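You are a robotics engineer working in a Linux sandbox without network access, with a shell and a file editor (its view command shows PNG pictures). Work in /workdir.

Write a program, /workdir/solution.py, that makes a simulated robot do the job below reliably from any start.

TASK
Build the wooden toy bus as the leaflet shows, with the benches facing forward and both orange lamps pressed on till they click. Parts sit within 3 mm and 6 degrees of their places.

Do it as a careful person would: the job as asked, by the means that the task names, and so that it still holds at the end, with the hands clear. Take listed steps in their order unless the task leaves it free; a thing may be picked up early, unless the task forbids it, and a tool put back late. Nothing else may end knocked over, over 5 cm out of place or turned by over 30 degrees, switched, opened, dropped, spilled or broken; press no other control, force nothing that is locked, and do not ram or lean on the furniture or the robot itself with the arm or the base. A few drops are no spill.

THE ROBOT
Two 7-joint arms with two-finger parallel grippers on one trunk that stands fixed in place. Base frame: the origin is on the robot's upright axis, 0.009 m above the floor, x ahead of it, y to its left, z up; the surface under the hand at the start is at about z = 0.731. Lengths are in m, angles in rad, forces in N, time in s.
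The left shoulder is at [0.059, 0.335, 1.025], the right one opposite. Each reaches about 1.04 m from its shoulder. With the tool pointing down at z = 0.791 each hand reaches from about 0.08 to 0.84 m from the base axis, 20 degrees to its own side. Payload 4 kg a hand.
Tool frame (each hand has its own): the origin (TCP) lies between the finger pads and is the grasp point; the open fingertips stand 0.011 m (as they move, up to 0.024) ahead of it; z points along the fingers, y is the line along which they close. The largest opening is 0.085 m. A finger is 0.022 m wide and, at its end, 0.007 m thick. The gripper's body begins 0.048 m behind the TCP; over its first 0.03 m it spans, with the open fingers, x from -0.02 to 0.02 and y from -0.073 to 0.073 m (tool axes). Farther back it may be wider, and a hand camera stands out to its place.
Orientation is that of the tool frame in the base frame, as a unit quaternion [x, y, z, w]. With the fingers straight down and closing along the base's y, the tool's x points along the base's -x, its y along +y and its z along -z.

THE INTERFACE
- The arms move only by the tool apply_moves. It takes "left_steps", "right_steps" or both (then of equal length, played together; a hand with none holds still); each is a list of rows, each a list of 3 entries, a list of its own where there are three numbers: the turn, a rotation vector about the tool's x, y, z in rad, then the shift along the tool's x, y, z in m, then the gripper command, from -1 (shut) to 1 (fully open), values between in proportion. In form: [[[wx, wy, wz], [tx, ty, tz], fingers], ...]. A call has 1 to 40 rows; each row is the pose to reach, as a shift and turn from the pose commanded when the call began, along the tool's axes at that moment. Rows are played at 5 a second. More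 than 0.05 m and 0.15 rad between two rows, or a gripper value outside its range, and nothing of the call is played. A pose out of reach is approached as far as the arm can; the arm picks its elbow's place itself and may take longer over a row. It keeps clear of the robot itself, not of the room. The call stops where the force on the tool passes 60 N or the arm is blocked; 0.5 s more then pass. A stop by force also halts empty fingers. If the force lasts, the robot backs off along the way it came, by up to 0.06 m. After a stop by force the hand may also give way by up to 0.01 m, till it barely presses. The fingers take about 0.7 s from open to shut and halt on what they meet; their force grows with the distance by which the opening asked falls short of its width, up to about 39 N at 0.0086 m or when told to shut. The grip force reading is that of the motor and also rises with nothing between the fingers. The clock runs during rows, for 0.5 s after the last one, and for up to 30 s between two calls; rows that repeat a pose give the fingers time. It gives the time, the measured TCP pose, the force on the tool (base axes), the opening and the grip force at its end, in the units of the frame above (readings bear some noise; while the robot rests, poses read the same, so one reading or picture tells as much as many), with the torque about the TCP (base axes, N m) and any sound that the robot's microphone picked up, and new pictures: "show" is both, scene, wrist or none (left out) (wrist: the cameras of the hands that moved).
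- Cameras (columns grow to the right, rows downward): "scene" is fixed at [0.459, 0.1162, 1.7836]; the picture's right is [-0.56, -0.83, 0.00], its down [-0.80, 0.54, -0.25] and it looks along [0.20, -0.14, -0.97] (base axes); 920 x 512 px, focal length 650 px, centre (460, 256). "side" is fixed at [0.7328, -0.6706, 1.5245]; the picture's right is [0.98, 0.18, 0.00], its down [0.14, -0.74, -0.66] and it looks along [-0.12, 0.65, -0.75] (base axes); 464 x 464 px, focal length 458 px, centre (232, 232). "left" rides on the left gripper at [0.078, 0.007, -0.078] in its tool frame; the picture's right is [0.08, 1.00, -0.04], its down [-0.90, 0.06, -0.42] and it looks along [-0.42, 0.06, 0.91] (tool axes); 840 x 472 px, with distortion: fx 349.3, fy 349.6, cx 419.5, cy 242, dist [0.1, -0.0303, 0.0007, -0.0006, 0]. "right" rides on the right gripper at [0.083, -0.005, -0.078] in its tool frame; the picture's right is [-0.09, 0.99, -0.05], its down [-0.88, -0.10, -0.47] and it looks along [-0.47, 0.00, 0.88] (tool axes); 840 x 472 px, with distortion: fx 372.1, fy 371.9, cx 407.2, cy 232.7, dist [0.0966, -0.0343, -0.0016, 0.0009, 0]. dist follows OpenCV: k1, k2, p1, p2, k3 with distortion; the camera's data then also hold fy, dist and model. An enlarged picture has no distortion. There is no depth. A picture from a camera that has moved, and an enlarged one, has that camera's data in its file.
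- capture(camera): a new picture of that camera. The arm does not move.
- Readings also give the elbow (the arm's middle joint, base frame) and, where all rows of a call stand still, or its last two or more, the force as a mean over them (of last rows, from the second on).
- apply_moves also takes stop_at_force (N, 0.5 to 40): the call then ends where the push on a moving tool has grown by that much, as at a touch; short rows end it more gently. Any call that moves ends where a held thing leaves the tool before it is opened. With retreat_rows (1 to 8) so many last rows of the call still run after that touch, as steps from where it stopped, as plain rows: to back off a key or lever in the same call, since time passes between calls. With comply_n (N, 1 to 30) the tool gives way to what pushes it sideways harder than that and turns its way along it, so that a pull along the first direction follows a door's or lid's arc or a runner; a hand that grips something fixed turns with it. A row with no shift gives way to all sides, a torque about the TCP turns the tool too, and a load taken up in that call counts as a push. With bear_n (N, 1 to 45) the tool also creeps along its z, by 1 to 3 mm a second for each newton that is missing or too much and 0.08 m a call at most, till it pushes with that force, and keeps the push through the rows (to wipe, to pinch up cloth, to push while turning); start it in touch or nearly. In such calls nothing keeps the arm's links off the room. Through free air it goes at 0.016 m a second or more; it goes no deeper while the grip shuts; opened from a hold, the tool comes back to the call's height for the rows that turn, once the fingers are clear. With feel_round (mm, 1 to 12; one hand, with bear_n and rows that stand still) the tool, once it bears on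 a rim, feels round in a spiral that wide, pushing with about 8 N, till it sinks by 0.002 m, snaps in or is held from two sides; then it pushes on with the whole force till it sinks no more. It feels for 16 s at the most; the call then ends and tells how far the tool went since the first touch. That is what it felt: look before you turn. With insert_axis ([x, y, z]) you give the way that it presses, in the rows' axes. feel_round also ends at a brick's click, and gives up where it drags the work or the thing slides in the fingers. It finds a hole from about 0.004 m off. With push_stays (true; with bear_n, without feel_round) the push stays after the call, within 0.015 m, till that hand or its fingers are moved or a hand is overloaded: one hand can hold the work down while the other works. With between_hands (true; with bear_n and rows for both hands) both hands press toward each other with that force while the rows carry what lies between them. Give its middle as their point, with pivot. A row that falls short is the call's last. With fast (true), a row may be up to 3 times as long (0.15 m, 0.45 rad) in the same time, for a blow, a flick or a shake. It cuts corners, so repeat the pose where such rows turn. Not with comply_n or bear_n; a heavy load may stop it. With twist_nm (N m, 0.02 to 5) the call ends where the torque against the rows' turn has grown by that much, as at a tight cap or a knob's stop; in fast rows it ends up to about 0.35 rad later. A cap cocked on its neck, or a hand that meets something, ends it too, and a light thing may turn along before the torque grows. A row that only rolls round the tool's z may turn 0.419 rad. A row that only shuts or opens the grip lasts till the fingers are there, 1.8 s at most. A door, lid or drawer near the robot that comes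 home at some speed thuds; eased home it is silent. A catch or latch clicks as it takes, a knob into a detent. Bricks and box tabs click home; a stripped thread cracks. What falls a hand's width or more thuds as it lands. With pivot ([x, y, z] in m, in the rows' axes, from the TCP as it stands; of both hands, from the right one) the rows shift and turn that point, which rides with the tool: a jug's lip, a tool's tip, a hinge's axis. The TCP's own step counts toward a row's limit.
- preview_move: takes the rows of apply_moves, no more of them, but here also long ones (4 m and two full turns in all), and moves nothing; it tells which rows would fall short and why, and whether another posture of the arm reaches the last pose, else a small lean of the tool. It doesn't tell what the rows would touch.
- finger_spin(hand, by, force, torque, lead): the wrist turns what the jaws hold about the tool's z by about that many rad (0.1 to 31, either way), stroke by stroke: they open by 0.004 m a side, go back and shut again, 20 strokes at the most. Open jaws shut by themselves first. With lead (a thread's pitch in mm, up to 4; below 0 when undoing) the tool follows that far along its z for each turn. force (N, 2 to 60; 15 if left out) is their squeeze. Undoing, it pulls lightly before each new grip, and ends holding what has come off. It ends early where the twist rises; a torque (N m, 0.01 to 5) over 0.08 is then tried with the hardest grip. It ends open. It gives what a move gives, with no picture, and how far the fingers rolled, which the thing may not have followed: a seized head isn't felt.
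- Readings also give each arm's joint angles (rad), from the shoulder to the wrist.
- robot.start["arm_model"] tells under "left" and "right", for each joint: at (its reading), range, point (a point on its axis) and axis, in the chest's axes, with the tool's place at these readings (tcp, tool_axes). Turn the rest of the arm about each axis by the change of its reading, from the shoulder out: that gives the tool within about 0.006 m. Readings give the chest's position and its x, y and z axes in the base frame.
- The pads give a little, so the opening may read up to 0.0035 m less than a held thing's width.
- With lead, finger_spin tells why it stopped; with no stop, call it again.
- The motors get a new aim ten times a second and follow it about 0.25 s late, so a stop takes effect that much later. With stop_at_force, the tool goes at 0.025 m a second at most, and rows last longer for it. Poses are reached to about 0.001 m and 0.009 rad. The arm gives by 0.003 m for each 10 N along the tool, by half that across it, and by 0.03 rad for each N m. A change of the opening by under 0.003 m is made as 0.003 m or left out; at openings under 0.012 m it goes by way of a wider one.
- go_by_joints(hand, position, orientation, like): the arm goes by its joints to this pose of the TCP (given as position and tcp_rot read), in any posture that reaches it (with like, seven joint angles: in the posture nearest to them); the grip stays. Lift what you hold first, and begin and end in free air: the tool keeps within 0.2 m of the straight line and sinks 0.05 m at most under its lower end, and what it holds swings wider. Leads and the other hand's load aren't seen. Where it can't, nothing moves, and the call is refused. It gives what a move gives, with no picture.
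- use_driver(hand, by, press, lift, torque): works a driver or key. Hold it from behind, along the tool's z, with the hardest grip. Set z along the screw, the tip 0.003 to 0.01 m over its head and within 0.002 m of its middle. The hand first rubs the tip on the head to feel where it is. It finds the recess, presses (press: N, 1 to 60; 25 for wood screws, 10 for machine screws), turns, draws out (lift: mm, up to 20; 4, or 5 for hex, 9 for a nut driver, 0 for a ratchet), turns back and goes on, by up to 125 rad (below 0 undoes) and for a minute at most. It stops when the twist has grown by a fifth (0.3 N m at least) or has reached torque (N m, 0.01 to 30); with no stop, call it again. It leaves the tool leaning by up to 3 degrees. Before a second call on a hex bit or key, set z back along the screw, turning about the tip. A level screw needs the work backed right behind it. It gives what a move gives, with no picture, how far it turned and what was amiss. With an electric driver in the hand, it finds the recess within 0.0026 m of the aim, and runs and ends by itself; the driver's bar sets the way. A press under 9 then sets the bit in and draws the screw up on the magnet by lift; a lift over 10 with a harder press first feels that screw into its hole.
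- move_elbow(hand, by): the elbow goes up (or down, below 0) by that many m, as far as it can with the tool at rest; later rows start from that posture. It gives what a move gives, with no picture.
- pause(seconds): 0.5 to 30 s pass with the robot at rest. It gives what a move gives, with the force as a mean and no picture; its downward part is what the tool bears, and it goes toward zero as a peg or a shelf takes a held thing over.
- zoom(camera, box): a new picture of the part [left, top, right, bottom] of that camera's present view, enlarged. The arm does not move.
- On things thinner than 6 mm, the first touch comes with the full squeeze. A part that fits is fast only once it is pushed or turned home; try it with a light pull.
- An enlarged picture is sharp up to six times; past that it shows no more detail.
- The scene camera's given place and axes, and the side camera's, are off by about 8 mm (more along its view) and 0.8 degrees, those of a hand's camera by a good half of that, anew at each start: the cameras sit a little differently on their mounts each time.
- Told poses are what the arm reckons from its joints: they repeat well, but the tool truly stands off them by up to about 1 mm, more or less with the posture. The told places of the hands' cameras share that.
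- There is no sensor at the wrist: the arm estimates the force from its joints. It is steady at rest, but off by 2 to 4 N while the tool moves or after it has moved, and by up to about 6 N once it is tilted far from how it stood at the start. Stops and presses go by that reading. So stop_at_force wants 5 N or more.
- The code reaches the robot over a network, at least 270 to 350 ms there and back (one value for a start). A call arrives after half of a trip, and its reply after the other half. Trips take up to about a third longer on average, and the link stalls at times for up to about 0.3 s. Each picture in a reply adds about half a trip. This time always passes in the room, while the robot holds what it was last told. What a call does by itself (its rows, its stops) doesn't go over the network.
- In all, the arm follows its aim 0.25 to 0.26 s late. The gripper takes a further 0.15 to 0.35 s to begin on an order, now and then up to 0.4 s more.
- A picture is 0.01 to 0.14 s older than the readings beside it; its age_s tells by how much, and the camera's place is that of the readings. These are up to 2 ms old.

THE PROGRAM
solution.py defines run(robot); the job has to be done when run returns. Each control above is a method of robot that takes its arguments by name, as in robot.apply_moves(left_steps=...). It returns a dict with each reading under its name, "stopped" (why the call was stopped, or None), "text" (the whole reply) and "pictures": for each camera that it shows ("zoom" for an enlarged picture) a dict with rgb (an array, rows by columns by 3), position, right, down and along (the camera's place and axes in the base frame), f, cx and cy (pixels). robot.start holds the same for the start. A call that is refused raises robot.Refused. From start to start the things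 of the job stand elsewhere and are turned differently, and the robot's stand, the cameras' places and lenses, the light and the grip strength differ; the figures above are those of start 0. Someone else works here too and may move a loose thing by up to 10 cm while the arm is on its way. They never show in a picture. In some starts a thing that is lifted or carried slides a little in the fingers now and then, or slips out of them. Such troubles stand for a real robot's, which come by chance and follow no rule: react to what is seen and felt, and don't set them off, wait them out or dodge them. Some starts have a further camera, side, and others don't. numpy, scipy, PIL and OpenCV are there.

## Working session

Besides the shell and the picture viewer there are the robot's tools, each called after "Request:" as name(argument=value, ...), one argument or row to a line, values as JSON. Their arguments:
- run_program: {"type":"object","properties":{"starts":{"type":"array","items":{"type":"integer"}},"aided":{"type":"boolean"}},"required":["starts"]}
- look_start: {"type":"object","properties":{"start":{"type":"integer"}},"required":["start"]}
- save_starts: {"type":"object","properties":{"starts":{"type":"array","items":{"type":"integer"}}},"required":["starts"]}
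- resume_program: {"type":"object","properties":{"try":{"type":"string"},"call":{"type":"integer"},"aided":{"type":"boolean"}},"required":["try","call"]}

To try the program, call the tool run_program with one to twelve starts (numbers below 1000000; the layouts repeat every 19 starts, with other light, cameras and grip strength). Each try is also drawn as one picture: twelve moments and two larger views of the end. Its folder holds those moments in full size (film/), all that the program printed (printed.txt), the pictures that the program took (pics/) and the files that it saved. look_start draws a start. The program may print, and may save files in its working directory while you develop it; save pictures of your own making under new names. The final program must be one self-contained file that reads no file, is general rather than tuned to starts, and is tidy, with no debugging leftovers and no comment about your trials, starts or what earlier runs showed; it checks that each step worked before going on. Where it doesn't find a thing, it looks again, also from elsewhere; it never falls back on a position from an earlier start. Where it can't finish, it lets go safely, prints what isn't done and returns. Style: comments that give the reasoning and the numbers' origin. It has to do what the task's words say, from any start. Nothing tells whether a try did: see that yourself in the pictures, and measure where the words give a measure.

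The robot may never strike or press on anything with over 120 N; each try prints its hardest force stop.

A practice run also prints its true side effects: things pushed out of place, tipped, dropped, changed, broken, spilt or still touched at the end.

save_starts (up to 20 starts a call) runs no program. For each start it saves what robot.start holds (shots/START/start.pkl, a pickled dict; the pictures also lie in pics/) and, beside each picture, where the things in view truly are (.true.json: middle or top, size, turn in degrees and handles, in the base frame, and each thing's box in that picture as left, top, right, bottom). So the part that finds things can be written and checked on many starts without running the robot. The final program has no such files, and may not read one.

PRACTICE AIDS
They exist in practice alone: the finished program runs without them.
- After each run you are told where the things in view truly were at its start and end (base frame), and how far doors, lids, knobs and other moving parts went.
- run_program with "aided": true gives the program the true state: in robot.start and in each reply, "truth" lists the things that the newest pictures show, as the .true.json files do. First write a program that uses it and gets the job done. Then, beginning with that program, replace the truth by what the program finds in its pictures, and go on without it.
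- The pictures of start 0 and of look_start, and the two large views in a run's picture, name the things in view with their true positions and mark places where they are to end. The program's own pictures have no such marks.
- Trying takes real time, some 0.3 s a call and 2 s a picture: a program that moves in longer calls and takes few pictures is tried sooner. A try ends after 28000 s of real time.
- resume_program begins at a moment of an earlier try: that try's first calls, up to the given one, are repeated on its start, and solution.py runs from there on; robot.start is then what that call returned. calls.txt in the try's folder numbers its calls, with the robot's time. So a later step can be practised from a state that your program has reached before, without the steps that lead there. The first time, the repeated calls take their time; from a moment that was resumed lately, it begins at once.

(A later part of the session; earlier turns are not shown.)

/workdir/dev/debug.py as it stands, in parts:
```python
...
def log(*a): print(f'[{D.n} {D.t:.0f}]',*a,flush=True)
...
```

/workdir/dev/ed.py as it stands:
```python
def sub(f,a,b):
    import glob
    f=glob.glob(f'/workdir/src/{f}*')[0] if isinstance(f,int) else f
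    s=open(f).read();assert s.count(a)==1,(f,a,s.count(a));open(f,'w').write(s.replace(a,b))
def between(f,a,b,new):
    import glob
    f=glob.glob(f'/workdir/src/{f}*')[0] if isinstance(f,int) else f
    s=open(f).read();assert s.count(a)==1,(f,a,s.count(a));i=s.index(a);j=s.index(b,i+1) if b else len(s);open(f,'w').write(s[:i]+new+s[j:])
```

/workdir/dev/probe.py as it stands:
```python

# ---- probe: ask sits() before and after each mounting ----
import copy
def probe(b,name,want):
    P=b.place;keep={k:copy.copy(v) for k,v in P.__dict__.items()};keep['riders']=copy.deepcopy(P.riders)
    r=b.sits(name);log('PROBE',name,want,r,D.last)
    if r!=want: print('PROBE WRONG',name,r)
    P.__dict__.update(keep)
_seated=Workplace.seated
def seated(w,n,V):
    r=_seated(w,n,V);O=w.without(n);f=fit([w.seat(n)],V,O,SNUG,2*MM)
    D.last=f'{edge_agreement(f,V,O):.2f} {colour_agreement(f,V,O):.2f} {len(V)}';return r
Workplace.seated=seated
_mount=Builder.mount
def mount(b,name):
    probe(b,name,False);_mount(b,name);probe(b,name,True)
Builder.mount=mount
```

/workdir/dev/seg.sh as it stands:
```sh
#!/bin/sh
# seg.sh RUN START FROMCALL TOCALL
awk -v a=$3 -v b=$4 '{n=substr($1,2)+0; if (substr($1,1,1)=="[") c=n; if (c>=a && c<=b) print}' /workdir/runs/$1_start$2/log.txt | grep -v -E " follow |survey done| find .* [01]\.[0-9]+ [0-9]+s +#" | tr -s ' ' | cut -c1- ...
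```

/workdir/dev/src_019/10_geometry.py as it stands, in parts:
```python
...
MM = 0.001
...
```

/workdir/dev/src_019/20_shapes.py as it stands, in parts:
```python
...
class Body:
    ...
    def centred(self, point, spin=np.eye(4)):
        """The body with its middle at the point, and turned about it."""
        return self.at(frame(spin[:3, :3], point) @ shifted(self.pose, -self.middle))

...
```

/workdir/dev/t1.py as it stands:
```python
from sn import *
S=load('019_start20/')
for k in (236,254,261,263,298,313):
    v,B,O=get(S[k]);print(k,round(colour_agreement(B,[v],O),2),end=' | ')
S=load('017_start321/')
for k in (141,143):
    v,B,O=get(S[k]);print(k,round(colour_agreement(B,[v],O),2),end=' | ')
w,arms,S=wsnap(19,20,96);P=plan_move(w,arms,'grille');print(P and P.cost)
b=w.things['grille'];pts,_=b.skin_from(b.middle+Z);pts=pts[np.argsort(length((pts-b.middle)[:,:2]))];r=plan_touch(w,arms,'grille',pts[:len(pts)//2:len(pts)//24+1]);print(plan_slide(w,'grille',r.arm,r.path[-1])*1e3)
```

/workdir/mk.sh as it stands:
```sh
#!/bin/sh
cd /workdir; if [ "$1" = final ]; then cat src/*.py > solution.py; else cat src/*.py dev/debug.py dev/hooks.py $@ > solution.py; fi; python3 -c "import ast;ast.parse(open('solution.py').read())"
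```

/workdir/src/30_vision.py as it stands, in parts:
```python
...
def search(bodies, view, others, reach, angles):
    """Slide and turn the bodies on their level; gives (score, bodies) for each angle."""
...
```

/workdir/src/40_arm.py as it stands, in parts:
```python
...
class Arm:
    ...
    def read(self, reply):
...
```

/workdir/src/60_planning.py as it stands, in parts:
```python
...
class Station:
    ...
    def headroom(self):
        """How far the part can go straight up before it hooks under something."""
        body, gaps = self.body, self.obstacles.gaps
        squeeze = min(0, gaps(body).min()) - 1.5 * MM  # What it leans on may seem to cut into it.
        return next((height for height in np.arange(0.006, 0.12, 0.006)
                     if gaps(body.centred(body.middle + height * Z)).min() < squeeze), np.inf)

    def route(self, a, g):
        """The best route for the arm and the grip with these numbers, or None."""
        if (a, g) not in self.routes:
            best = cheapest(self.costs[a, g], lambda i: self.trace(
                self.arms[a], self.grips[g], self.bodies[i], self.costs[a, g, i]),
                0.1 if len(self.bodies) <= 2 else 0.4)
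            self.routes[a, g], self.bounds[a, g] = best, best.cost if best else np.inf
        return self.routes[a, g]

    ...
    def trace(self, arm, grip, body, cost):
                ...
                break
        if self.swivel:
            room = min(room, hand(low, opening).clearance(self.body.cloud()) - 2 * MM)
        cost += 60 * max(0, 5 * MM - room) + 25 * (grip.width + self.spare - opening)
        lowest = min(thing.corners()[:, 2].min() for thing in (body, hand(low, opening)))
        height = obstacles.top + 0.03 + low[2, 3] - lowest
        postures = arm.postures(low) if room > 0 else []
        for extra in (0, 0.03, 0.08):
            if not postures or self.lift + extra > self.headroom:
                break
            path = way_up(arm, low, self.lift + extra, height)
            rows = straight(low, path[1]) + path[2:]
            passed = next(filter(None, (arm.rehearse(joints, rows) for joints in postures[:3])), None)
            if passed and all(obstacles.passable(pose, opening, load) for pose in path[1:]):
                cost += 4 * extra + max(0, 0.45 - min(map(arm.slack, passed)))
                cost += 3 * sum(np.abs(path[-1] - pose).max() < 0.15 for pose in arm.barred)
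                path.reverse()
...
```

```bash
cd /workdir && cat > /tmp/e.py <<'E'
exec(open('dev/ed.py').read())
between(60,'''        """How far the part can go straight up before''','''    def route(self, a, g):''','''        """How much further than lift the part can go straight up before it hooks under something."""
        body, gaps = self.body, self.obstacles.gaps
        squeeze = min(0, gaps(body).min()) - 1.5 * MM  # What it leans on may seem to cut into it.
        return next((extra for extra in np.arange(0.003, 0.08, 0.006)
                     if gaps(body.centred(body.middle + (self.lift + extra) * Z)).min() < squeeze), np.inf)

''')
sub(60,'''            if not postures or self.lift + extra > self.headroom:''','''            if not postures or extra and extra > self.headroom:''')
E
python3 /tmp/e.py; ./mk.sh dev/probe.py; timeout 300 python3 dev/t1.py; cat dev/pl.py | head -30
```

```text
236 0.89 | 254 0.93 | 261 0.85 | 263 0.84 | 298 0.5 | 313 0.6 | 141 0.0 | 143 0.0 | None
[-20.   0.   0.]
from lib import *
import time,types
def world(s,rng=None):
    T=truth(s);w=Workplace();k=w.scale=T['toy bus chassis']['size'][0]/.286;z=w.table=T['yellow toy roof']['foot_top_z'][0]
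    def body(sh,t,zz,dy=0):
        b=Body(sh,turn(np.radians(t['yaw']+dy)*Z,[0,0,zz]),k);return b.at(shifted(b.pose,(t['centre']-b.middle)*[1,1,0]))
    c=w.things['chassis']=body(CHASSIS,T[TN['chassis']],z+k*DECK_HEIGHT)
    t=T[TN['ladder']];r=w.things['rack']=body(RACK,t,z,90)
    for n,p in RACK_PLACES.items(): w.things[n]=Body(PARTS[n].shape,frame(r.pose[:3,:3],r.world(np.array(p)*MM)),k)
    for n in PARTS:
        if n not in w.things and TN.get(n) in T:
            t=T[TN[n]];e=np.ptp(PARTS[n].shape.corners,axis=0);w.things[n]=body(PARTS[n].shape,t,z,(90 if (t['size'][0]>t['size'][1])!=(e[0]>e[1]) else 0)+(rng.uniform(0,360) if rng and n!='roof' else 0))
    x=min(b.middle[0] for b in w.things.values())-.05;w.outline=np.float32([[x,-.8],[1.1,-.8],[1.1,.8],[x,.8]])[:,None]
    g=np.random.default_rng(s)
    for n in('left lamp','right lamp'):
        while 1:
            b=LAMP.lying(X,z,k);b=b.at(turn(g.uniform(0,6.3)*Z,[g.uniform(x+.05,.85),g.uniform(-.55,0),0])@b.pose)
            if Obstacles(w).gaps(b).min()>.0099: break
        w.things[n]=b
    rob=types.SimpleNamespace(start=pickle.load(open(f'shots/{s}/start.pkl','rb')))
    return w,[Arm(rob,'left'),Arm(rob,'right')]
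lean=lambda p:np.arccos(np.clip(-p[2,2],-1,1))
if __name__=='__main__':
  for s in map(int,sys.argv[1:]):
    w,arms=world(s);c=w.things['chassis'];out=[];t0=time.time()
    for n,p in SEATS.items():
        seat=Body(PARTS[n].shape,frame(c.pose[:3,:3],c.world(np.array(p)*MM)),w.scale);t1=time.time()
        if n in w.things:
            try:
                P=plan_move(w,arms,n);o=f"{P.arm.side[0]}{P.cost:.1f} w{P.grip.width*1e3:.0f} {np.degrees(lean(P.pick.path[-1])):.0f}/{np.degrees(lean(P.put.path[-1])):.0f}"+('' if P.final else ' RELAY')
```

Request:
run_program(
  starts=[20,400,401,402,403,404,405,406,410,411,416,417],
)

```text
start 20: the program ran to its end; ended at 1389 s after 675 calls; force stops 0; side effects: none; picture: runs/020_start20/film.png
truly, at the start (base frame, m): toy bus chassis middle [0.633, -0.116, 0.781], turned -98.0 degrees; green toy bench middle [0.568, 0.255, 0.767], turned -114.0 degrees; red toy bench middle [0.496, -0.193, 0.767], turned 179.0 degrees; blue toy bench middle [0.883, 0.259, 0.767], turned 136.0 degrees; yellow toy bench middle [0.743, -0.357, 0.767], turned 94.0 degrees; blue toy bonnet middle [0.483, -0.364, 0.762], turned -60.0 degrees; green back panel middle [0.672, 0.244, 0.801], turned -178.0 degrees; white windscreen frame middle [0.674, 0.204, 0.801], turned -178.0 degrees; orange toy ladder middle [0.675, 0.164, 0.804], turned -178.0 degrees; silver toy grille middle [0.676, 0.124, 0.776], turned -178.0 degrees; red roof sign middle [0.678, 0.084, 0.772], turned 2.0 degrees; yellow toy roof middle [0.789, -0.123, 0.756], turned -80.0 degrees; red toy drum middle [0.648, -0.441, 0.761], turned -11.0 degrees; brown toy trunk middle [0.776, 0.041, 0.761], turned -123.0 degrees; toy coffee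 bale middle [0.587, -0.302, 0.763], turned -128.0 degrees; silver toy churn middle [0.551, -0.559, 0.766], turned 116.0 degrees
truly, at the end (base frame, m): toy bus chassis middle [0.632, -0.121, 0.781], turned -98.0 degrees; green toy bench middle [0.645, -0.025, 0.808], turned -98.0 degrees; red toy bench middle [0.64, -0.062, 0.808], turned -98.0 degrees; blue toy bench middle [0.635, -0.1, 0.808], turned -97.0 degrees; yellow toy bench middle [0.63, -0.138, 0.808], turned -97.0 degrees; blue toy bonnet middle [0.621, -0.206, 0.804], turned -97.0 degrees; green back panel middle [0.649, 0.004, 0.824], turned 172.0 degrees; white windscreen frame middle [0.626, -0.169, 0.824], turned 172.0 degrees; orange toy ladder middle [0.652, 0.022, 0.834], turned 172.0 degrees; silver toy grille middle [0.616, -0.244, 0.799], turned 173.0 degrees; red roof sign middle [0.624, -0.185, 0.879], turned -8.0 degrees; yellow toy roof middle [0.638, -0.082, 0.874], turned -98.0 degrees; red toy drum middle [0.647, -0.023, 0.887], turned -11.0 degrees; brown toy trunk middle [0.641, -0.061, 0.887], turned -98.0 degrees; toy coffee bale middle [0.636, -0.098, 0.889], turned -98.0 degrees; silver toy churn middle [0.631, -0.138, 0.892], turned 133.0 degrees
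[664 1366] MOUNTED sign wall 1677 cpu 193

start 400: the program ran to its end; ended at 1479 s after 703 calls; force stops 0; side effects: none; picture: runs/020_start400/film.png
truly, at the start (base frame, m): toy bus chassis middle [0.633, -0.116, 0.781], turned -98.0 degrees; green toy bench middle [0.568, 0.255, 0.767], turned -114.0 degrees; red toy bench middle [0.496, -0.193, 0.767], turned 179.0 degrees; blue toy bench middle [0.883, 0.259, 0.767], turned 136.0 degrees; yellow toy bench middle [0.743, -0.357, 0.767], turned 94.0 degrees; blue toy bonnet middle [0.483, -0.364, 0.762], turned -60.0 degrees; green back panel middle [0.672, 0.244, 0.801], turned -178.0 degrees; white windscreen frame middle [0.674, 0.204, 0.801], turned -178.0 degrees; orange toy ladder middle [0.675, 0.164, 0.804], turned -178.0 degrees; silver toy grille middle [0.676, 0.124, 0.776], turned -178.0 degrees; red roof sign middle [0.678, 0.084, 0.772], turned 2.0 degrees; yellow toy roof middle [0.789, -0.123, 0.756], turned -80.0 degrees; red toy drum middle [0.648, -0.441, 0.761], turned -11.0 degrees; brown toy trunk middle [0.776, 0.041, 0.761], turned -123.0 degrees; toy coffee bale middle [0.587, -0.302, 0.763], turned -128.0 degrees; silver toy churn middle [0.551, -0.559, 0.766], turned 116.0 degrees
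truly, at the end (base frame, m): toy bus chassis middle [0.632, -0.121, 0.781], turned -98.0 degrees; green toy bench middle [0.645, -0.025, 0.808], turned -98.0 degrees; red toy bench middle [0.64, -0.063, 0.808], turned -98.0 degrees; blue toy bench middle [0.635, -0.1, 0.808], turned -98.0 degrees; yellow toy bench middle [0.63, -0.138, 0.808], turned -97.0 degrees; blue toy bonnet middle [0.621, -0.206, 0.804], turned -98.0 degrees; green back panel middle [0.649, 0.004, 0.824], turned 172.0 degrees; white windscreen frame middle [0.626, -0.168, 0.824], turned 172.0 degrees; orange toy ladder middle [0.652, 0.021, 0.834], turned -7.0 degrees; silver toy grille middle [0.616, -0.244, 0.799], turned 172.0 degrees; red roof sign middle [0.624, -0.186, 0.879], turned -7.0 degrees; yellow toy roof middle [0.638, -0.083, 0.874], turned -98.0 degrees; red toy drum middle [0.646, -0.023, 0.887], turned -12.0 degrees; brown toy trunk middle [0.641, -0.061, 0.887], turned -98.0 degrees; toy coffee bale middle [0.636, -0.099, 0.889], turned -97.0 degrees; silver toy churn middle [0.631, -0.139, 0.892], turned 143.0 degrees
Looking again: things have shifted since the move was planned.
Looking again: things have shifted since the move was planned.
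Looking again: things have shifted since the move was planned.
[692 1456] MOUNTED sign wall 1770 cpu 216

start 401: the program ran to its end; ended at 1355 s after 669 calls; force stops 0; side effects: none; picture: runs/020_start401/film.png
truly, at the start (base frame, m): toy bus chassis middle [0.619, -0.008, 0.771], turned -97.0 degrees; green toy bench middle [0.551, 0.29, 0.756], turned -75.0 degrees; red toy bench middle [0.714, 0.022, 0.756], turned 156.0 degrees; blue toy bench middle [0.774, 0.262, 0.756], turned -172.0 degrees; yellow toy bench middle [0.789, 0.379, 0.756], turned -2.0 degrees; blue toy bonnet middle [0.72, 0.456, 0.751], turned 161.0 degrees; green back panel middle [0.661, 0.392, 0.792], turned -179.0 degrees; white windscreen frame middle [0.662, 0.351, 0.792], turned -179.0 degrees; orange toy ladder middle [0.663, 0.31, 0.795], turned -179.0 degrees; silver toy grille middle [0.664, 0.268, 0.767], turned -179.0 degrees; red roof sign middle [0.665, 0.227, 0.762], turned -179.0 degrees; yellow toy roof middle [0.749, -0.203, 0.745], turned 101.0 degrees; red toy drum middle [0.701, -0.435, 0.75], turned -149.0 degrees; brown toy trunk middle [0.475, -0.181, 0.75], turned 22.0 degrees; toy coffee bale middle [0.459, -0.362, 0.753], turned -91.0 degrees; silver toy churn middle [0.556, -0.329, 0.756], turned 88.0 degrees
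truly, at the end (base frame, m): toy bus chassis middle [0.618, -0.016, 0.771], turned -97.0 degrees; green toy bench middle [0.63, 0.083, 0.799], turned -97.0 degrees; red toy bench middle [0.625, 0.045, 0.799], turned -97.0 degrees; blue toy bench middle [0.621, 0.006, 0.799], turned -96.0 degrees; yellow toy bench middle [0.617, -0.034, 0.799], turned -97.0 degrees; blue toy bonnet middle [0.608, -0.104, 0.795], turned 84.0 degrees; green back panel middle [0.634, 0.113, 0.816], turned 173.0 degrees; white windscreen frame middle [0.613, -0.065, 0.816], turned 173.0 degrees; orange toy ladder middle [0.637, 0.131, 0.825], turned 173.0 degrees; silver toy grille middle [0.604, -0.143, 0.79], turned -7.0 degrees; red roof sign middle [0.611, -0.082, 0.872], turned 173.0 degrees; yellow toy roof middle [0.624, 0.024, 0.867], turned -97.0 degrees; red toy drum middle [0.631, 0.086, 0.88], turned -157.0 degrees; brown toy trunk middle [0.627, 0.046, 0.88], turned 83.0 degrees; toy coffee bale middle [0.622, 0.007, 0.882], turned -97.0 degrees; silver toy churn middle [0.617, -0.034, 0.885], turned 104.0 degrees
Looking again: the red bench is not where it was.
[658 1332] MOUNTED sign wall 1614 cpu 180

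start 402: the program ran to its end; ended at 1305 s after 648 calls; force stops 0; side effects: none; picture: runs/020_start402/film.png
truly, at the start (base frame, m): toy bus chassis middle [0.548, -0.153, 0.77], turned -97.0 degrees; green toy bench middle [0.496, 0.146, 0.756], turned -35.0 degrees; red toy bench middle [0.491, 0.245, 0.756], turned -121.0 degrees; blue toy bench middle [0.448, -0.04, 0.756], turned 132.0 degrees; yellow toy bench middle [0.656, 0.288, 0.756], turned 148.0 degrees; blue toy bonnet middle [0.782, -0.39, 0.751], turned -44.0 degrees; green back panel middle [0.656, 0.184, 0.79], turned 147.0 degrees; white windscreen frame middle [0.635, 0.151, 0.79], turned 147.0 degrees; orange toy ladder middle [0.614, 0.119, 0.792], turned 147.0 degrees; silver toy grille middle [0.592, 0.087, 0.766], turned 147.0 degrees; red roof sign middle [0.571, 0.054, 0.761], turned 147.0 degrees; yellow toy roof middle [0.713, -0.154, 0.746], turned -82.0 degrees; red toy drum middle [0.421, -0.194, 0.75], turned -143.0 degrees; brown toy trunk middle [0.439, -0.374, 0.75], turned 60.0 degrees; toy coffee bale middle [0.428, -0.118, 0.753], turned -19.0 degrees; silver toy churn middle [0.626, -0.582, 0.755], turned 29.0 degrees
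truly, at the end (base frame, m): toy bus chassis middle [0.548, -0.159, 0.77], turned -98.0 degrees; green toy bench middle [0.561, -0.066, 0.796], turned -98.0 degrees; red toy bench middle [0.556, -0.102, 0.796], turned -98.0 degrees; blue toy bench middle [0.551, -0.139, 0.796], turned -97.0 degrees; yellow toy bench middle [0.546, -0.176, 0.796], turned -98.0 degrees; blue toy bonnet middle [0.536, -0.241, 0.792], turned -98.0 degrees; green back panel middle [0.565, -0.038, 0.812], turned 172.0 degrees; white windscreen frame middle [0.542, -0.205, 0.812], turned 172.0 degrees; orange toy ladder middle [0.567, -0.02, 0.821], turned 173.0 degrees; silver toy grille middle [0.532, -0.278, 0.788], turned 172.0 degrees; red roof sign middle [0.54, -0.221, 0.865], turned 172.0 degrees; yellow toy roof middle [0.554, -0.121, 0.86], turned -98.0 degrees; red toy drum middle [0.562, -0.063, 0.872], turned -150.0 degrees; brown toy trunk middle [0.557, -0.1, 0.872], turned 82.0 degrees; toy coffee bale middle [0.552, -0.136, 0.875], turned -98.0 degrees; silver toy churn middle [0.546, -0.176, 0.877], turned 43.0 degrees
[638 1285] MOUNTED sign wall 1575 cpu 181

start 403: the program ran to its end; ended at 1468 s after 677 calls; force stops 0; side effects: none; picture: runs/020_start403/film.png
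truly, at the start (base frame, m): toy bus chassis middle [0.618, -0.077, 0.783], turned -84.0 degrees; green toy bench middle [0.516, 0.186, 0.768], turned -150.0 degrees; red toy bench middle [0.728, 0.403, 0.768], turned -173.0 degrees; blue toy bench middle [0.575, -0.387, 0.768], turned 60.0 degrees; yellow toy bench middle [0.493, 0.315, 0.768], turned -44.0 degrees; blue toy bonnet middle [0.775, 0.102, 0.763], turned -172.0 degrees; green back panel middle [0.665, 0.285, 0.805], turned 171.0 degrees; white windscreen frame middle [0.658, 0.244, 0.805], turned 171.0 degrees; orange toy ladder middle [0.651, 0.203, 0.808], turned 171.0 degrees; silver toy grille middle [0.645, 0.161, 0.779], turned 171.0 degrees; red roof sign middle [0.638, 0.12, 0.774], turned 171.0 degrees; yellow toy roof middle [0.81, -0.127, 0.757], turned -88.0 degrees; red toy drum middle [0.71, -0.244, 0.762], turned 151.0 degrees; brown toy trunk middle [0.514, -0.075, 0.762], turned 92.0 degrees; toy coffee bale middle [0.542, -0.282, 0.765], turned 63.0 degrees; silver toy churn middle [0.8, -0.345, 0.768], turned -14.0 degrees
truly, at the end (base frame, m): toy bus chassis middle [0.618, -0.081, 0.783], turned -84.0 degrees; green toy bench middle [0.608, 0.02, 0.812], turned -84.0 degrees; red toy bench middle [0.612, -0.02, 0.812], turned -84.0 degrees; blue toy bench middle [0.616, -0.06, 0.812], turned -84.0 degrees; yellow toy bench middle [0.62, -0.099, 0.812], turned -84.0 degrees; blue toy bonnet middle [0.628, -0.17, 0.807], turned 96.0 degrees; green back panel middle [0.605, 0.05, 0.829], turned -174.0 degrees; white windscreen frame middle [0.624, -0.131, 0.829], turned -174.0 degrees; orange toy ladder middle [0.603, 0.069, 0.839], turned 6.0 degrees; silver toy grille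 middle [0.632, -0.21, 0.803], turned -174.0 degrees; red roof sign middle [0.625, -0.148, 0.886], turned -174.0 degrees; yellow toy roof middle [0.614, -0.04, 0.881], turned -84.0 degrees; red toy drum middle [0.608, 0.023, 0.894], turned 144.0 degrees; brown toy trunk middle [0.612, -0.017, 0.894], turned 96.0 degrees; toy coffee bale middle [0.616, -0.057, 0.897], turned 96.0 degrees; silver toy churn middle [0.62, -0.099, 0.9], turned 51.0 degrees
Looking again: the left arm was stopped (stopped in row 8 (left hand): the held thing left the tool; the comma
[667 1441] MOUNTED sign wall 1782 cpu 222

start 404: the program ran to its end; ended at 1363 s after 659 calls; force stops 0; side effects: none; picture: runs/020_start404/film.png
truly, at the start (base frame, m): toy bus chassis middle [0.551, -0.078, 0.776], turned -103.0 degrees; green toy bench middle [0.531, 0.167, 0.762], turned -75.0 degrees; red toy bench middle [0.478, 0.07, 0.762], turned -36.0 degrees; blue toy bench middle [0.646, -0.364, 0.762], turned 93.0 degrees; yellow toy bench middle [0.782, 0.118, 0.762], turned -136.0 degrees; blue toy bonnet middle [0.608, 0.332, 0.757], turned -85.0 degrees; green back panel middle [0.668, 0.255, 0.796], turned 173.0 degrees; white windscreen frame middle [0.664, 0.216, 0.796], turned 173.0 degrees; orange toy ladder middle [0.659, 0.176, 0.799], turned 173.0 degrees; silver toy grille middle [0.654, 0.137, 0.772], turned 173.0 degrees; red roof sign middle [0.65, 0.097, 0.767], turned 173.0 degrees; yellow toy roof middle [0.7, -0.134, 0.751], turned 89.0 degrees; red toy drum middle [0.523, -0.373, 0.756], turned 176.0 degrees; brown toy trunk middle [0.439, -0.035, 0.756], turned 62.0 degrees; toy coffee bale middle [0.423, -0.166, 0.758], turned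 28.0 degrees; silver toy churn middle [0.412, -0.262, 0.761], turned -33.0 degrees
truly, at the end (base frame, m): toy bus chassis middle [0.55, -0.079, 0.776], turned -103.0 degrees; green toy bench middle [0.572, 0.015, 0.803], turned -103.0 degrees; red toy bench middle [0.564, -0.022, 0.803], turned -103.0 degrees; blue toy bench middle [0.555, -0.059, 0.803], turned -103.0 degrees; yellow toy bench middle [0.547, -0.096, 0.803], turned -103.0 degrees; blue toy bonnet middle [0.531, -0.162, 0.799], turned -103.0 degrees; green back panel middle [0.579, 0.042, 0.819], turned 167.0 degrees; white windscreen frame middle [0.539, -0.125, 0.819], turned 167.0 degrees; orange toy ladder middle [0.584, 0.059, 0.828], turned 166.0 degrees; silver toy grille middle [0.522, -0.199, 0.794], turned 167.0 degrees; red roof sign middle [0.536, -0.142, 0.873], turned -14.0 degrees; yellow toy roof middle [0.56, -0.042, 0.869], turned -104.0 degrees; red toy drum middle [0.573, 0.016, 0.881], turned 173.0 degrees; brown toy trunk middle [0.565, -0.021, 0.881], turned 76.0 degrees; toy coffee bale middle [0.556, -0.057, 0.883], turned 76.0 degrees; silver toy churn middle [0.546, -0.096, 0.886], turned -27.0 degrees
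Looking again: the fingers did not close on the green bench as they should.
[649 1339] MOUNTED sign wall 1616 cpu 182

start 405: the program ran to its end; ended at 1293 s after 644 calls; force stops 0; side effects: none; picture: runs/020_start405/film.png
truly, at the start (base frame, m): toy bus chassis middle [0.562, -0.171, 0.777], turned -105.0 degrees; green toy bench middle [0.883, 0.038, 0.763], turned -68.0 degrees; red toy bench middle [0.569, 0.313, 0.763], turned -20.0 degrees; blue toy bench middle [0.522, 0.114, 0.763], turned -40.0 degrees; yellow toy bench middle [0.522, 0.014, 0.763], turned 170.0 degrees; blue toy bonnet middle [0.561, -0.392, 0.758], turned 156.0 degrees; green back panel middle [0.694, 0.205, 0.797], turned 173.0 degrees; white windscreen frame middle [0.69, 0.166, 0.797], turned 173.0 degrees; orange toy ladder middle [0.685, 0.128, 0.8], turned 173.0 degrees; silver toy grille middle [0.68, 0.089, 0.773], turned 173.0 degrees; red roof sign middle [0.676, 0.05, 0.769], turned 173.0 degrees; yellow toy roof middle [0.703, -0.275, 0.753], turned -127.0 degrees; red toy drum middle [0.47, -0.175, 0.758], turned -6.0 degrees; brown toy trunk middle [0.374, -0.393, 0.758], turned -2.0 degrees; toy coffee bale middle [0.416, -0.289, 0.76], turned -118.0 degrees; silver toy churn middle [0.462, -0.378, 0.763], turned -40.0 degrees
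truly, at the end (base frame, m): toy bus chassis middle [0.56, -0.176, 0.777], turned -105.0 degrees; green toy bench middle [0.585, -0.084, 0.804], turned -105.0 degrees; red toy bench middle [0.575, -0.12, 0.804], turned -105.0 degrees; blue toy bench middle [0.566, -0.156, 0.804], turned -105.0 degrees; yellow toy bench middle [0.556, -0.192, 0.804], turned -105.0 degrees; blue toy bonnet middle [0.539, -0.257, 0.8], turned -105.0 degrees; green back panel middle [0.592, -0.056, 0.82], turned 165.0 degrees; white windscreen frame middle [0.549, -0.221, 0.82], turned 165.0 degrees; orange toy ladder middle [0.597, -0.039, 0.829], turned 165.0 degrees; silver toy grille middle [0.53, -0.293, 0.795], turned 166.0 degrees; red roof sign middle [0.544, -0.237, 0.873], turned 165.0 degrees; yellow toy roof middle [0.571, -0.138, 0.869], turned -105.0 degrees; red toy drum middle [0.587, -0.082, 0.881], turned -10.0 degrees; brown toy trunk middle [0.576, -0.118, 0.881], turned 75.0 degrees; toy coffee bale middle [0.567, -0.154, 0.883], turned -105.0 degrees; silver toy churn middle [0.557, -0.192, 0.886], turned -25.0 degrees
[635 1276] MOUNTED sign wall 1598 cpu 179

start 406: the program ran to its end; ended at 1376 s after 644 calls; force stops 0; side effects: none; picture: runs/020_start406/film.png
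truly, at the start (base frame, m): toy bus chassis middle [0.596, -0.074, 0.787], turned -87.0 degrees; green toy bench middle [0.537, 0.148, 0.772], turned -33.0 degrees; red toy bench middle [0.473, 0.28, 0.772], turned -4.0 degrees; blue toy bench middle [0.523, -0.273, 0.772], turned 99.0 degrees; yellow toy bench middle [0.778, 0.184, 0.772], turned 96.0 degrees; blue toy bonnet middle [0.595, 0.381, 0.767], turned 40.0 degrees; green back panel middle [0.668, 0.312, 0.809], turned 170.0 degrees; white windscreen frame middle [0.66, 0.271, 0.809], turned 170.0 degrees; orange toy ladder middle [0.653, 0.23, 0.812], turned 170.0 degrees; silver toy grille middle [0.645, 0.188, 0.783], turned 170.0 degrees; red roof sign middle [0.638, 0.147, 0.778], turned 170.0 degrees; yellow toy roof middle [0.759, -0.166, 0.761], turned -90.0 degrees; red toy drum middle [0.655, -0.252, 0.766], turned 114.0 degrees; brown toy trunk middle [0.669, -0.425, 0.766], turned 23.0 degrees; toy coffee bale middle [0.676, -0.524, 0.769], turned 146.0 degrees; silver toy churn middle [0.516, -0.082, 0.772], turned 33.0 degrees
truly, at the end (base frame, m): toy bus chassis middle [0.596, -0.078, 0.787], turned -87.0 degrees; green toy bench middle [0.59, 0.024, 0.816], turned -87.0 degrees; red toy bench middle [0.592, -0.016, 0.816], turned -86.0 degrees; blue toy bench middle [0.594, -0.056, 0.816], turned -87.0 degrees; yellow toy bench middle [0.597, -0.095, 0.816], turned -86.0 degrees; blue toy bonnet middle [0.601, -0.167, 0.811], turned 93.0 degrees; green back panel middle [0.588, 0.054, 0.833], turned -177.0 degrees; white windscreen frame middle [0.599, -0.128, 0.833], turned -177.0 degrees; orange toy ladder middle [0.588, 0.073, 0.843], turned -177.0 degrees; silver toy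 grille middle [0.603, -0.207, 0.807], turned -177.0 degrees; red roof sign middle [0.6, -0.145, 0.89], turned -177.0 degrees; yellow toy roof middle [0.594, -0.037, 0.885], turned -87.0 degrees; red toy drum middle [0.591, 0.026, 0.898], turned 115.0 degrees; brown toy trunk middle [0.593, -0.013, 0.898], turned 93.0 degrees; toy coffee bale middle [0.595, -0.054, 0.901], turned 93.0 degrees; silver toy churn middle [0.597, -0.095, 0.904], turned 79.0 degrees
Looking again: the red bench is not where it was.
[634 1356] MOUNTED sign wall 1618 cpu 181

start 410: the program ran to its end; ended at 1537 s after 616 calls; force stops 0; side effects: none; picture: runs/020_start410/film.png
truly, at the start (base frame, m): toy bus chassis middle [0.593, 0.059, 0.771], turned -80.0 degrees; green toy bench middle [0.559, -0.262, 0.758], turned -84.0 degrees; red toy bench middle [0.435, 0.369, 0.758], turned 114.0 degrees; blue toy bench middle [0.479, 0.24, 0.758], turned 124.0 degrees; yellow toy bench middle [0.478, 0.14, 0.758], turned -142.0 degrees; blue toy bonnet middle [0.842, 0.369, 0.753], turned -39.0 degrees; green back panel middle [0.578, 0.444, 0.791], turned -162.0 degrees; white windscreen frame middle [0.59, 0.407, 0.791], turned -162.0 degrees; orange toy ladder middle [0.602, 0.37, 0.794], turned -162.0 degrees; silver toy grille middle [0.614, 0.333, 0.767], turned -162.0 degrees; red roof sign middle [0.626, 0.296, 0.763], turned -162.0 degrees; yellow toy roof middle [0.746, 0.044, 0.747], turned -83.0 degrees; red toy drum middle [0.773, -0.269, 0.752], turned -169.0 degrees; brown toy trunk middle [0.605, -0.121, 0.752], turned 90.0 degrees; toy coffee bale middle [0.478, -0.024, 0.754], turned -99.0 degrees; silver toy churn middle [0.814,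 -0.156, 0.757], turned -102.0 degrees
truly, at the end (base frame, m): toy bus chassis middle [0.592, 0.065, 0.771], turned -80.0 degrees; green toy bench middle [0.576, 0.158, 0.798], turned -80.0 degrees; red toy bench middle [0.582, 0.121, 0.798], turned -81.0 degrees; blue toy bench middle [0.589, 0.085, 0.798], turned -81.0 degrees; yellow toy bench middle [0.595, 0.048, 0.798], turned -81.0 degrees; blue toy bonnet middle [0.606, -0.017, 0.794], turned -80.0 degrees; green back panel middle [0.571, 0.185, 0.814], turned -170.0 degrees; white windscreen frame middle [0.599, 0.019, 0.814], turned -170.0 degrees; orange toy ladder middle [0.602, 0.37, 0.794], turned -162.0 degrees; silver toy grille middle [0.612, -0.054, 0.79], turned -170.0 degrees; red roof sign middle [0.626, 0.297, 0.763], turned -162.0 degrees; yellow toy roof middle [0.761, -0.008, 0.747], turned -106.0 degrees; red toy drum middle [0.773, -0.269, 0.752], turned -169.0 degrees; brown toy trunk middle [0.605, -0.121, 0.752], turned 90.0 degrees; toy coffee bale middle [0.478, -0.024, 0.754], turned -99.0 degrees; silver toy churn middle [0.814, -0.156, 0.757], turned -102.0 degrees
Looking again: the yellow bench is not where it was.
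Looking again: the left arm was stopped (stopped in row 6 (left hand): the held thing left the tool; the comma
Looking again: the left arm was stopped (stopped in row 4 (left hand): the held thing left the tool; the comma
Looking again: the fingers had no room at the roof.
Looking again: the fingers had no room at the roof.
Looking again: the fingers had no room at the roof.
Looking again: the fingers had no room at the roof.
Looking again: the fingers had no room at the roof.
Looking again: the fingers had no room at the roof.
Looking again: the fingers had no room at the roof.
Looking again: the fingers had no room at the roof.
Stopped, as the roof could not be mounted. Not mounted: roof, drum, trunk, bale, churn, ladder, sign.
[447 930] MOUNTED windscreen wall 1171 cpu 126

start 411: the program ran to its end; ended at 1411 s after 683 calls; force stops 1, the hardest at 60 N; side effects: none; picture: runs/020_start411/film.png
truly, at the start (base frame, m): toy bus chassis middle [0.579, -0.167, 0.774], turned -104.0 degrees; green toy bench middle [0.751, 0.295, 0.759], turned 166.0 degrees; red toy bench middle [0.805, -0.011, 0.759], turned -175.0 degrees; blue toy bench middle [0.541, -0.52, 0.759], turned 30.0 degrees; yellow toy bench middle [0.478, -0.15, 0.759], turned -52.0 degrees; blue toy bonnet middle [0.676, 0.32, 0.755], turned 27.0 degrees; green back panel middle [0.66, 0.22, 0.795], turned 168.0 degrees; white windscreen frame middle [0.652, 0.18, 0.795], turned 168.0 degrees; orange toy ladder middle [0.644, 0.14, 0.798], turned 168.0 degrees; silver toy grille middle [0.635, 0.1, 0.77], turned 168.0 degrees; red roof sign middle [0.627, 0.06, 0.765], turned 168.0 degrees; yellow toy roof middle [0.736, -0.19, 0.749], turned -96.0 degrees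; red toy drum middle [0.417, -0.277, 0.754], turned -122.0 degrees; brown toy trunk middle [0.699, -0.36, 0.754], turned -79.0 degrees; toy coffee bale middle [0.637, -0.412, 0.756], turned 147.0 degrees; silver toy churn middle [0.477, -0.443, 0.759], turned 176.0 degrees
truly, at the end (base frame, m): toy bus chassis middle [0.578, -0.171, 0.774], turned -104.0 degrees; green toy bench middle [0.602, -0.075, 0.802], turned -104.0 degrees; red toy bench middle [0.592, -0.112, 0.802], turned -104.0 degrees; blue toy bench middle [0.584, -0.15, 0.802], turned -104.0 degrees; yellow toy bench middle [0.574, -0.188, 0.802], turned -104.0 degrees; blue toy bonnet middle [0.558, -0.255, 0.797], turned -104.0 degrees; green back panel middle [0.608, -0.046, 0.818], turned 166.0 degrees; white windscreen frame middle [0.567, -0.218, 0.818], turned 166.0 degrees; orange toy ladder middle [0.613, -0.029, 0.828], turned 166.0 degrees; silver toy grille middle [0.548, -0.293, 0.793], turned 166.0 degrees; red roof sign middle [0.563, -0.235, 0.874], turned 166.0 degrees; yellow toy roof middle [0.587, -0.132, 0.869], turned -104.0 degrees; red toy drum middle [0.602, -0.073, 0.881], turned -112.0 degrees; brown toy trunk middle [0.593, -0.111, 0.881], turned -104.0 degrees; toy coffee bale middle [0.584, -0.148, 0.884], turned 76.0 degrees; silver toy churn middle [0.574, -0.188, 0.887], turned -159.0 degrees
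Looking again: the right arm was stopped (stopped in row 5 (right hand): the held thing left the tool; the com
Looking again: the right arm was stopped (stopped in row 4 (right hand): the force on the tool passed its limi
[674 1394] MOUNTED sign wall 1669 cpu 181

start 416: the program ran to its end; ended at 1496 s after 661 calls; force stops 0; side effects: none; picture: runs/020_start416/film.png
truly, at the start (base frame, m): toy bus chassis middle [0.581, 0.059, 0.776], turned -96.0 degrees; green toy bench middle [0.794, 0.38, 0.762], turned -174.0 degrees; red toy bench middle [0.604, 0.524, 0.762], turned -150.0 degrees; blue toy bench middle [0.822, -0.156, 0.762], turned -74.0 degrees; yellow toy bench middle [0.789, 0.263, 0.762], turned 0.0 degrees; blue toy bonnet middle [0.723, -0.116, 0.758], turned -43.0 degrees; green back panel middle [0.652, 0.422, 0.797], turned -179.0 degrees; white windscreen frame middle [0.653, 0.382, 0.797], turned -179.0 degrees; orange toy ladder middle [0.653, 0.342, 0.8], turned -179.0 degrees; silver toy grille middle [0.654, 0.303, 0.772], turned -179.0 degrees; red roof sign middle [0.654, 0.263, 0.768], turned -179.0 degrees; yellow toy roof middle [0.726, 0.064, 0.752], turned -91.0 degrees; red toy drum middle [0.544, 0.276, 0.757], turned 3.0 degrees; brown toy trunk middle [0.715, -0.263, 0.757], turned 27.0 degrees; toy coffee bale middle [0.557, -0.166, 0.759], turned 100.0 degrees; silver toy churn middle [0.471, 0.05, 0.762], turned -71.0 degrees
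truly, at the end (base frame, m): toy bus chassis middle [0.58, 0.053, 0.776], turned -96.0 degrees; green toy bench middle [0.59, 0.149, 0.804], turned -96.0 degrees; red toy bench middle [0.586, 0.112, 0.804], turned -96.0 degrees; blue toy bench middle [0.582, 0.074, 0.804], turned -96.0 degrees; yellow toy bench middle [0.579, 0.037, 0.804], turned -95.0 degrees; blue toy bonnet middle [0.572, -0.031, 0.799], turned -96.0 degrees; green back panel middle [0.593, 0.177, 0.819], turned 174.0 degrees; white windscreen frame middle [0.576, 0.007, 0.819], turned 174.0 degrees; orange toy ladder middle [0.595, 0.196, 0.829], turned -6.0 degrees; silver toy grille middle [0.568, -0.069, 0.795], turned 174.0 degrees; red roof sign middle [0.574, -0.01, 0.874], turned 174.0 degrees; yellow toy roof middle [0.585, 0.092, 0.869], turned -96.0 degrees; red toy drum middle [0.591, 0.152, 0.881], turned -2.0 degrees; brown toy trunk middle [0.587, 0.114, 0.881], turned 85.0 degrees; toy coffee bale middle [0.583, 0.076, 0.884], turned 84.0 degrees; silver toy churn middle [0.579, 0.037, 0.886], turned -55.0 degrees
[651 1467] MOUNTED sign wall 1760 cpu 191

start 417: the program ran to its end; ended at 1309 s after 639 calls; force stops 0; side effects: none; picture: runs/020_start417/film.png
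truly, at the start (base frame, m): toy bus chassis middle [0.59, -0.034, 0.779], turned -101.0 degrees; green toy bench middle [0.452, -0.069, 0.765], turned -16.0 degrees; red toy bench middle [0.767, 0.441, 0.765], turned 155.0 degrees; blue toy bench middle [0.581, -0.294, 0.765], turned -5.0 degrees; yellow toy bench middle [0.681, 0.48, 0.765], turned 149.0 degrees; blue toy bonnet middle [0.648, 0.309, 0.761], turned -17.0 degrees; green back panel middle [0.778, 0.266, 0.799], turned 163.0 degrees; white windscreen frame middle [0.766, 0.229, 0.799], turned 163.0 degrees; orange toy ladder middle [0.755, 0.192, 0.802], turned 163.0 degrees; silver toy grille middle [0.743, 0.155, 0.775], turned 163.0 degrees; red roof sign middle [0.732, 0.118, 0.771], turned 163.0 degrees; yellow toy roof middle [0.715, -0.113, 0.755], turned 83.0 degrees; red toy drum middle [0.812, -0.254, 0.76], turned 35.0 degrees; brown toy trunk middle [0.414, -0.32, 0.76], turned 140.0 degrees; toy coffee bale middle [0.453, -0.174, 0.762], turned -94.0 degrees; silver toy churn middle [0.493, -0.44, 0.765], turned 64.0 degrees
truly, at the end (base frame, m): toy bus chassis middle [0.588, -0.041, 0.779], turned -101.0 degrees; green toy bench middle [0.607, 0.051, 0.806], turned -101.0 degrees; red toy bench middle [0.6, 0.015, 0.806], turned -101.0 degrees; blue toy bench middle [0.593, -0.021, 0.806], turned -101.0 degrees; yellow toy bench middle [0.585, -0.058, 0.806], turned -101.0 degrees; blue toy bonnet middle [0.572, -0.123, 0.802], turned -101.0 degrees; green back panel middle [0.613, 0.079, 0.821], turned 169.0 degrees; white windscreen frame middle [0.579, -0.087, 0.821], turned 169.0 degrees; orange toy ladder middle [0.616, 0.096, 0.831], turned 169.0 degrees; silver toy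 grille middle [0.565, -0.159, 0.797], turned -11.0 degrees; red roof sign middle [0.576, -0.103, 0.875], turned 168.0 degrees; yellow toy roof middle [0.596, -0.004, 0.87], turned -102.0 degrees; red toy drum middle [0.608, 0.053, 0.882], turned 39.0 degrees; brown toy trunk middle [0.601, 0.017, 0.882], turned 78.0 degrees; toy coffee bale middle [0.593, -0.02, 0.884], turned -101.0 degrees; silver toy churn middle [0.586, -0.057, 0.887], turned 73.0 degrees
[629 1284] MOUNTED sign wall 1546 cpu 169
```

```bash
cd /workdir && cp -r src dev/src_020; dev/seg.sh 020 410 447 560 | cut -c1-170 | grep -v "follow rack\|survey done"
```

```text
[447 930] seated True [ 0.3 0.2 1.4 -2. 5.9 -2.1] 0.82/0.82 #124
[447 930] MOUNTED windscreen wall 1171 cpu 126
[453 938] seated True [ 0. -0.1 0.4 -3. -3. -5.1] 0.88/0.88 #125
[453 938] PROBE windscreen True True 0.92 0.98 3
[456 945] REVIEW green_bench:0.69:0.89 red_bench:0.70:0.86 blue_bench:0.71:0.82 yellow_bench:0.71:0.81 left_lamp:0.81:0.94 right_lamp:0.81:0.87 grille:0.64:0.81 bonnet:0.
[462 956] seated False [ 0.4 -0.4 1.2 3.7 8.7 -20. ] LOST #128
[462 956] PROBE roof False False 0.17 0.08 3
[462 956] plan roof left 0.6 w46 o62 lean 8/7 3s
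[466 966] confirm 0.99/0.99 #129
[466 966] plan roof left 0.5 w46 o62 lean 8/7 0s
[468 969] near [-0.1 -0. -0. 0.3 0.4 -0.2] 0.97 #130
[469 973] guarded True [-0. 0.3 -0.6 0.3 1.2 2.3] [0.6, -0.7, 1.4]
[471 978] picked width 46.1 46.2
[472 980] > apply_moves {} stopped in row 4 (left hand): the held thing left the tool; the commanded pose is now the measured one
Looking again: the left arm was stopped (stopped in row 4 (left hand): the held thing left the tool; the commanded pose is now the measured one).
[479 988] seated False [ -0.1 -0. 0.7 -12.4 26.5 -20.8] LOST #131
[485 995] find roof 0.53 2s [787.2 104.7 747.7] #134
[491 1012] EXAMINE roof True askew [787.2 104.5 748.1] 0.96 [786.4 103. 747.3] [-0. -0. 1.] 84s true #135 #136 #137
[491 1012] plan roof NONE 0s
[491 1012] SLIDE roof [786. 105.2 781.4] 20 [-22.8 -85. 0. ] 1s
[494 1053] > apply_moves {'stop_at_force': 6} stopped in row 21 (left hand): the force on the tool changed by as much as was asked; the commanded pose now lies on the row
[494 1053] guarded False [ 0.4 -0.3 3.4 0.7 -2. -3.9] [-1.4, -1.4, 0.8]
[495 1059] bear 6 True [ 0.2 -0.8 0. 0. 0. 0. ] [-1.6, 1.1, 5.4]
Looking again: the fingers had no room at the roof.
[502 1068] find roof 0.54 5s [764.9 17.7 747.7] #140
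[508 1084] EXAMINE roof True askew [764.9 17.7 748.1] 0.98 [764.2 17.3 747.3] [0. 0. 1.] 92s true #141 #142 #143
[508 1084] plan roof NONE 0s
[508 1084] SLIDE roof [763.9 19.4 781.4] 20 [ -5.2 -19.3 0. ] 2s
[511 1124] guarded True [ 0.2 -0.3 3.4 -3.6 0.3 -2.7] [-3.1, -0.7, 4.1]
[512 1127] bear 6 True [ 2. 1.8 3.1 -1.8 -4. -0.2] [-1.5, 3.4, 5.9]
Looking again: the fingers had no room at the roof.
[519 1137] find roof 0.53 4s [761.5 0.3 747.7] #146
[525 1151] EXAMINE roof True askew [761.4 0.3 748.1] 0.84 [761. -0.3 747.2] [ 0. -0. 1.] 82s true #147 #148 #149
[525 1151] plan roof NONE 0s
[525 1151] SLIDE roof [744.7 -2.3 781.3] 20 [ 0. 20. 0.] 1s
[528 1191] guarded True [ 0. -0.3 3.5 4.3 0.3 -1.3] [-2.4, -3.6, 5.7]
[529 1194] bear 6 True [ 2.1 -2.2 3.3 2.1 -4. -1.6] [-1.3, -4.9, 5.4]
Looking again: the fingers had no room at the roof.
[536 1203] find roof 0.54 3s [763.6 19. 747.7] #152
[542 1219] EXAMINE roof True askew [763.6 19. 748.1] 0.97 [762.9 18.4 747.3] [0. 0. 1.] 51s true #153 #154 #155
[542 1219] plan roof NONE 0s
[542 1219] SLIDE roof [762.6 20.5 781.4] 20 [ 4.1 -15.5 0. ] 1s
[545 1258] > apply_moves {'stop_at_force': 6} stopped in row 21 (left hand): the force on the tool changed by as much as was asked; the commanded pose now lies on the row
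[545 1258] guarded False [-1.1 0.5 3.4 -0. 0.3 0. ] [0.3, -0.1, 1.9]
[546 1261] bear 6 True [ 1.2 -0.1 0.1 -1.6 -6.3 -2.3] [-1.6, 0.6, 5.1]
Looking again: the fingers had no room at the roof.
[553 1270] find roof 0.53 2s [769.4 4. 747.7] #158
[559 1286] EXAMINE roof True askew [769.4 4. 748.1] 0.97 [768.9 3.5 747. ] [-0. -0. 1.] 49s true #159 #160 #161
[559 1286] plan roof NONE 0s
[559 1286] SLIDE roof [768.7 5.3 781.2] 20 [-14.1 -14.1 0. ] 1s
```

```bash
cd /workdir && python3 - <<'E'
import glob,re,collections
R=collections.defaultdict(list);P=collections.defaultdict(list)
for f in glob.glob('runs/020_*/log.txt'):
    k=0
    for l in open(f):
        if 'REVIEW' in l:
            k+=1
            for n,s,e in re.findall(r'(\w+):([\d.]+):([\d.-]+)',l): R[k,n].append((float(s),float(e)))
        m=re.search(r'PROBE (.*) (True|False) (True|False) (\S+) (\S+) (\d)',l)
        if m: P[m[1],m[2]].append((float(m[4]),float(m[5])))
for k,L in R.items(): print(k,'share %.2f-%.2f'%(min(s for s,e in L),max(s for s,e in L)),'min edge if seen',min([e for s,e in L if s>.3],default=None))
for n in dict.fromkeys(k[0] for k in P): print(n,'empty max',max(e for e,c in P[n,'False']),max(c for e,c in P[n,'False']),'full min',min(e for e,c in P[n,'True']),min(c for e,c in P[n,'True']))
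E
```

```text
(1, 'green_bench') share 0.64-0.93 min edge if seen 0.8
(1, 'red_bench') share 0.64-0.81 min edge if seen 0.75
(1, 'blue_bench') share 0.71-0.81 min edge if seen 0.82
(1, 'yellow_bench') share 0.65-0.81 min edge if seen 0.81
(1, 'left_lamp') share 0.79-0.82 min edge if seen 0.8
(1, 'right_lamp') share 0.80-0.82 min edge if seen 0.78
(1, 'grille') share 0.62-0.81 min edge if seen 0.72
(1, 'bonnet') share 0.35-0.66 min edge if seen 0.85
(1, 'back_panel') share 0.78-1.00 min edge if seen 0.86
(1, 'windscreen') share 0.78-0.98 min edge if seen 0.82
(2, 'green_bench') share 0.00-0.38 min edge if seen 0.78
(2, 'red_bench') share 0.00-0.30 min edge if seen None
(2, 'blue_bench') share 0.00-0.30 min edge if seen None
(2, 'yellow_bench') share 0.00-0.31 min edge if seen 0.71
(2, 'left_lamp') share 0.38-0.82 min edge if seen 0.71
(2, 'right_lamp') share 0.60-0.82 min edge if seen 0.72
(2, 'grille') share 0.62-0.81 min edge if seen 0.7
(2, 'bonnet') share 0.25-0.42 min edge if seen 0.8
(2, 'back_panel') share 0.17-0.43 min edge if seen 0.69
(2, 'windscreen') share 0.23-0.42 min edge if seen 0.69
(2, 'roof') share 0.72-0.81 min edge if seen 0.78
(2, 'drum') share 0.74-0.82 min edge if seen 0.68
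(2, 'trunk') share 0.79-0.85 min edge if seen 0.88
(2, 'bale') share 0.81-0.93 min edge if seen 0.77
(2, 'churn') share 0.77-0.82 min edge if seen 0.69
(2, 'ladder') share 0.20-0.43 min edge if seen 0.73
(2, 'sign') share 0.60-0.73 min edge if seen 0.81
green bench empty max 0.16 0.02 full min 0.85 0.86
red bench empty max 0.2 0.9 full min 0.78 0.99
blue bench empty max 0.17 0.0 full min 0.84 0.74
yellow bench empty max 0.18 0.01 full min 0.85 0.77
left lamp empty max 0.18 0.41 full min 0.94 0.85
right lamp empty max 0.23 0.43 full min 0.83 0.72
grille empty max 0.07 0.16 full min 0.89 0.55
bonnet empty max 0.19 0.0 full min 0.9 0.93
back panel empty max 0.23 0.24 full min 0.86 0.77
windscreen empty max 0.17 0.31 full min 0.85 0.52
roof empty max 0.21 0.1 full min 0.84 0.94
drum empty max 0.08 0.0 full min 0.8 0.8
trunk empty max -0.01 0.59 full min 0.89 0.87
bale empty max 0.02 0.99 full min 0.8 0.95
churn empty max 0.05 0.0 full min 0.79 0.82
ladder empty max 0.22 0.5 full min 0.92 0.67
sign empty max 0.35 0.02 full min 0.87 0.33
```

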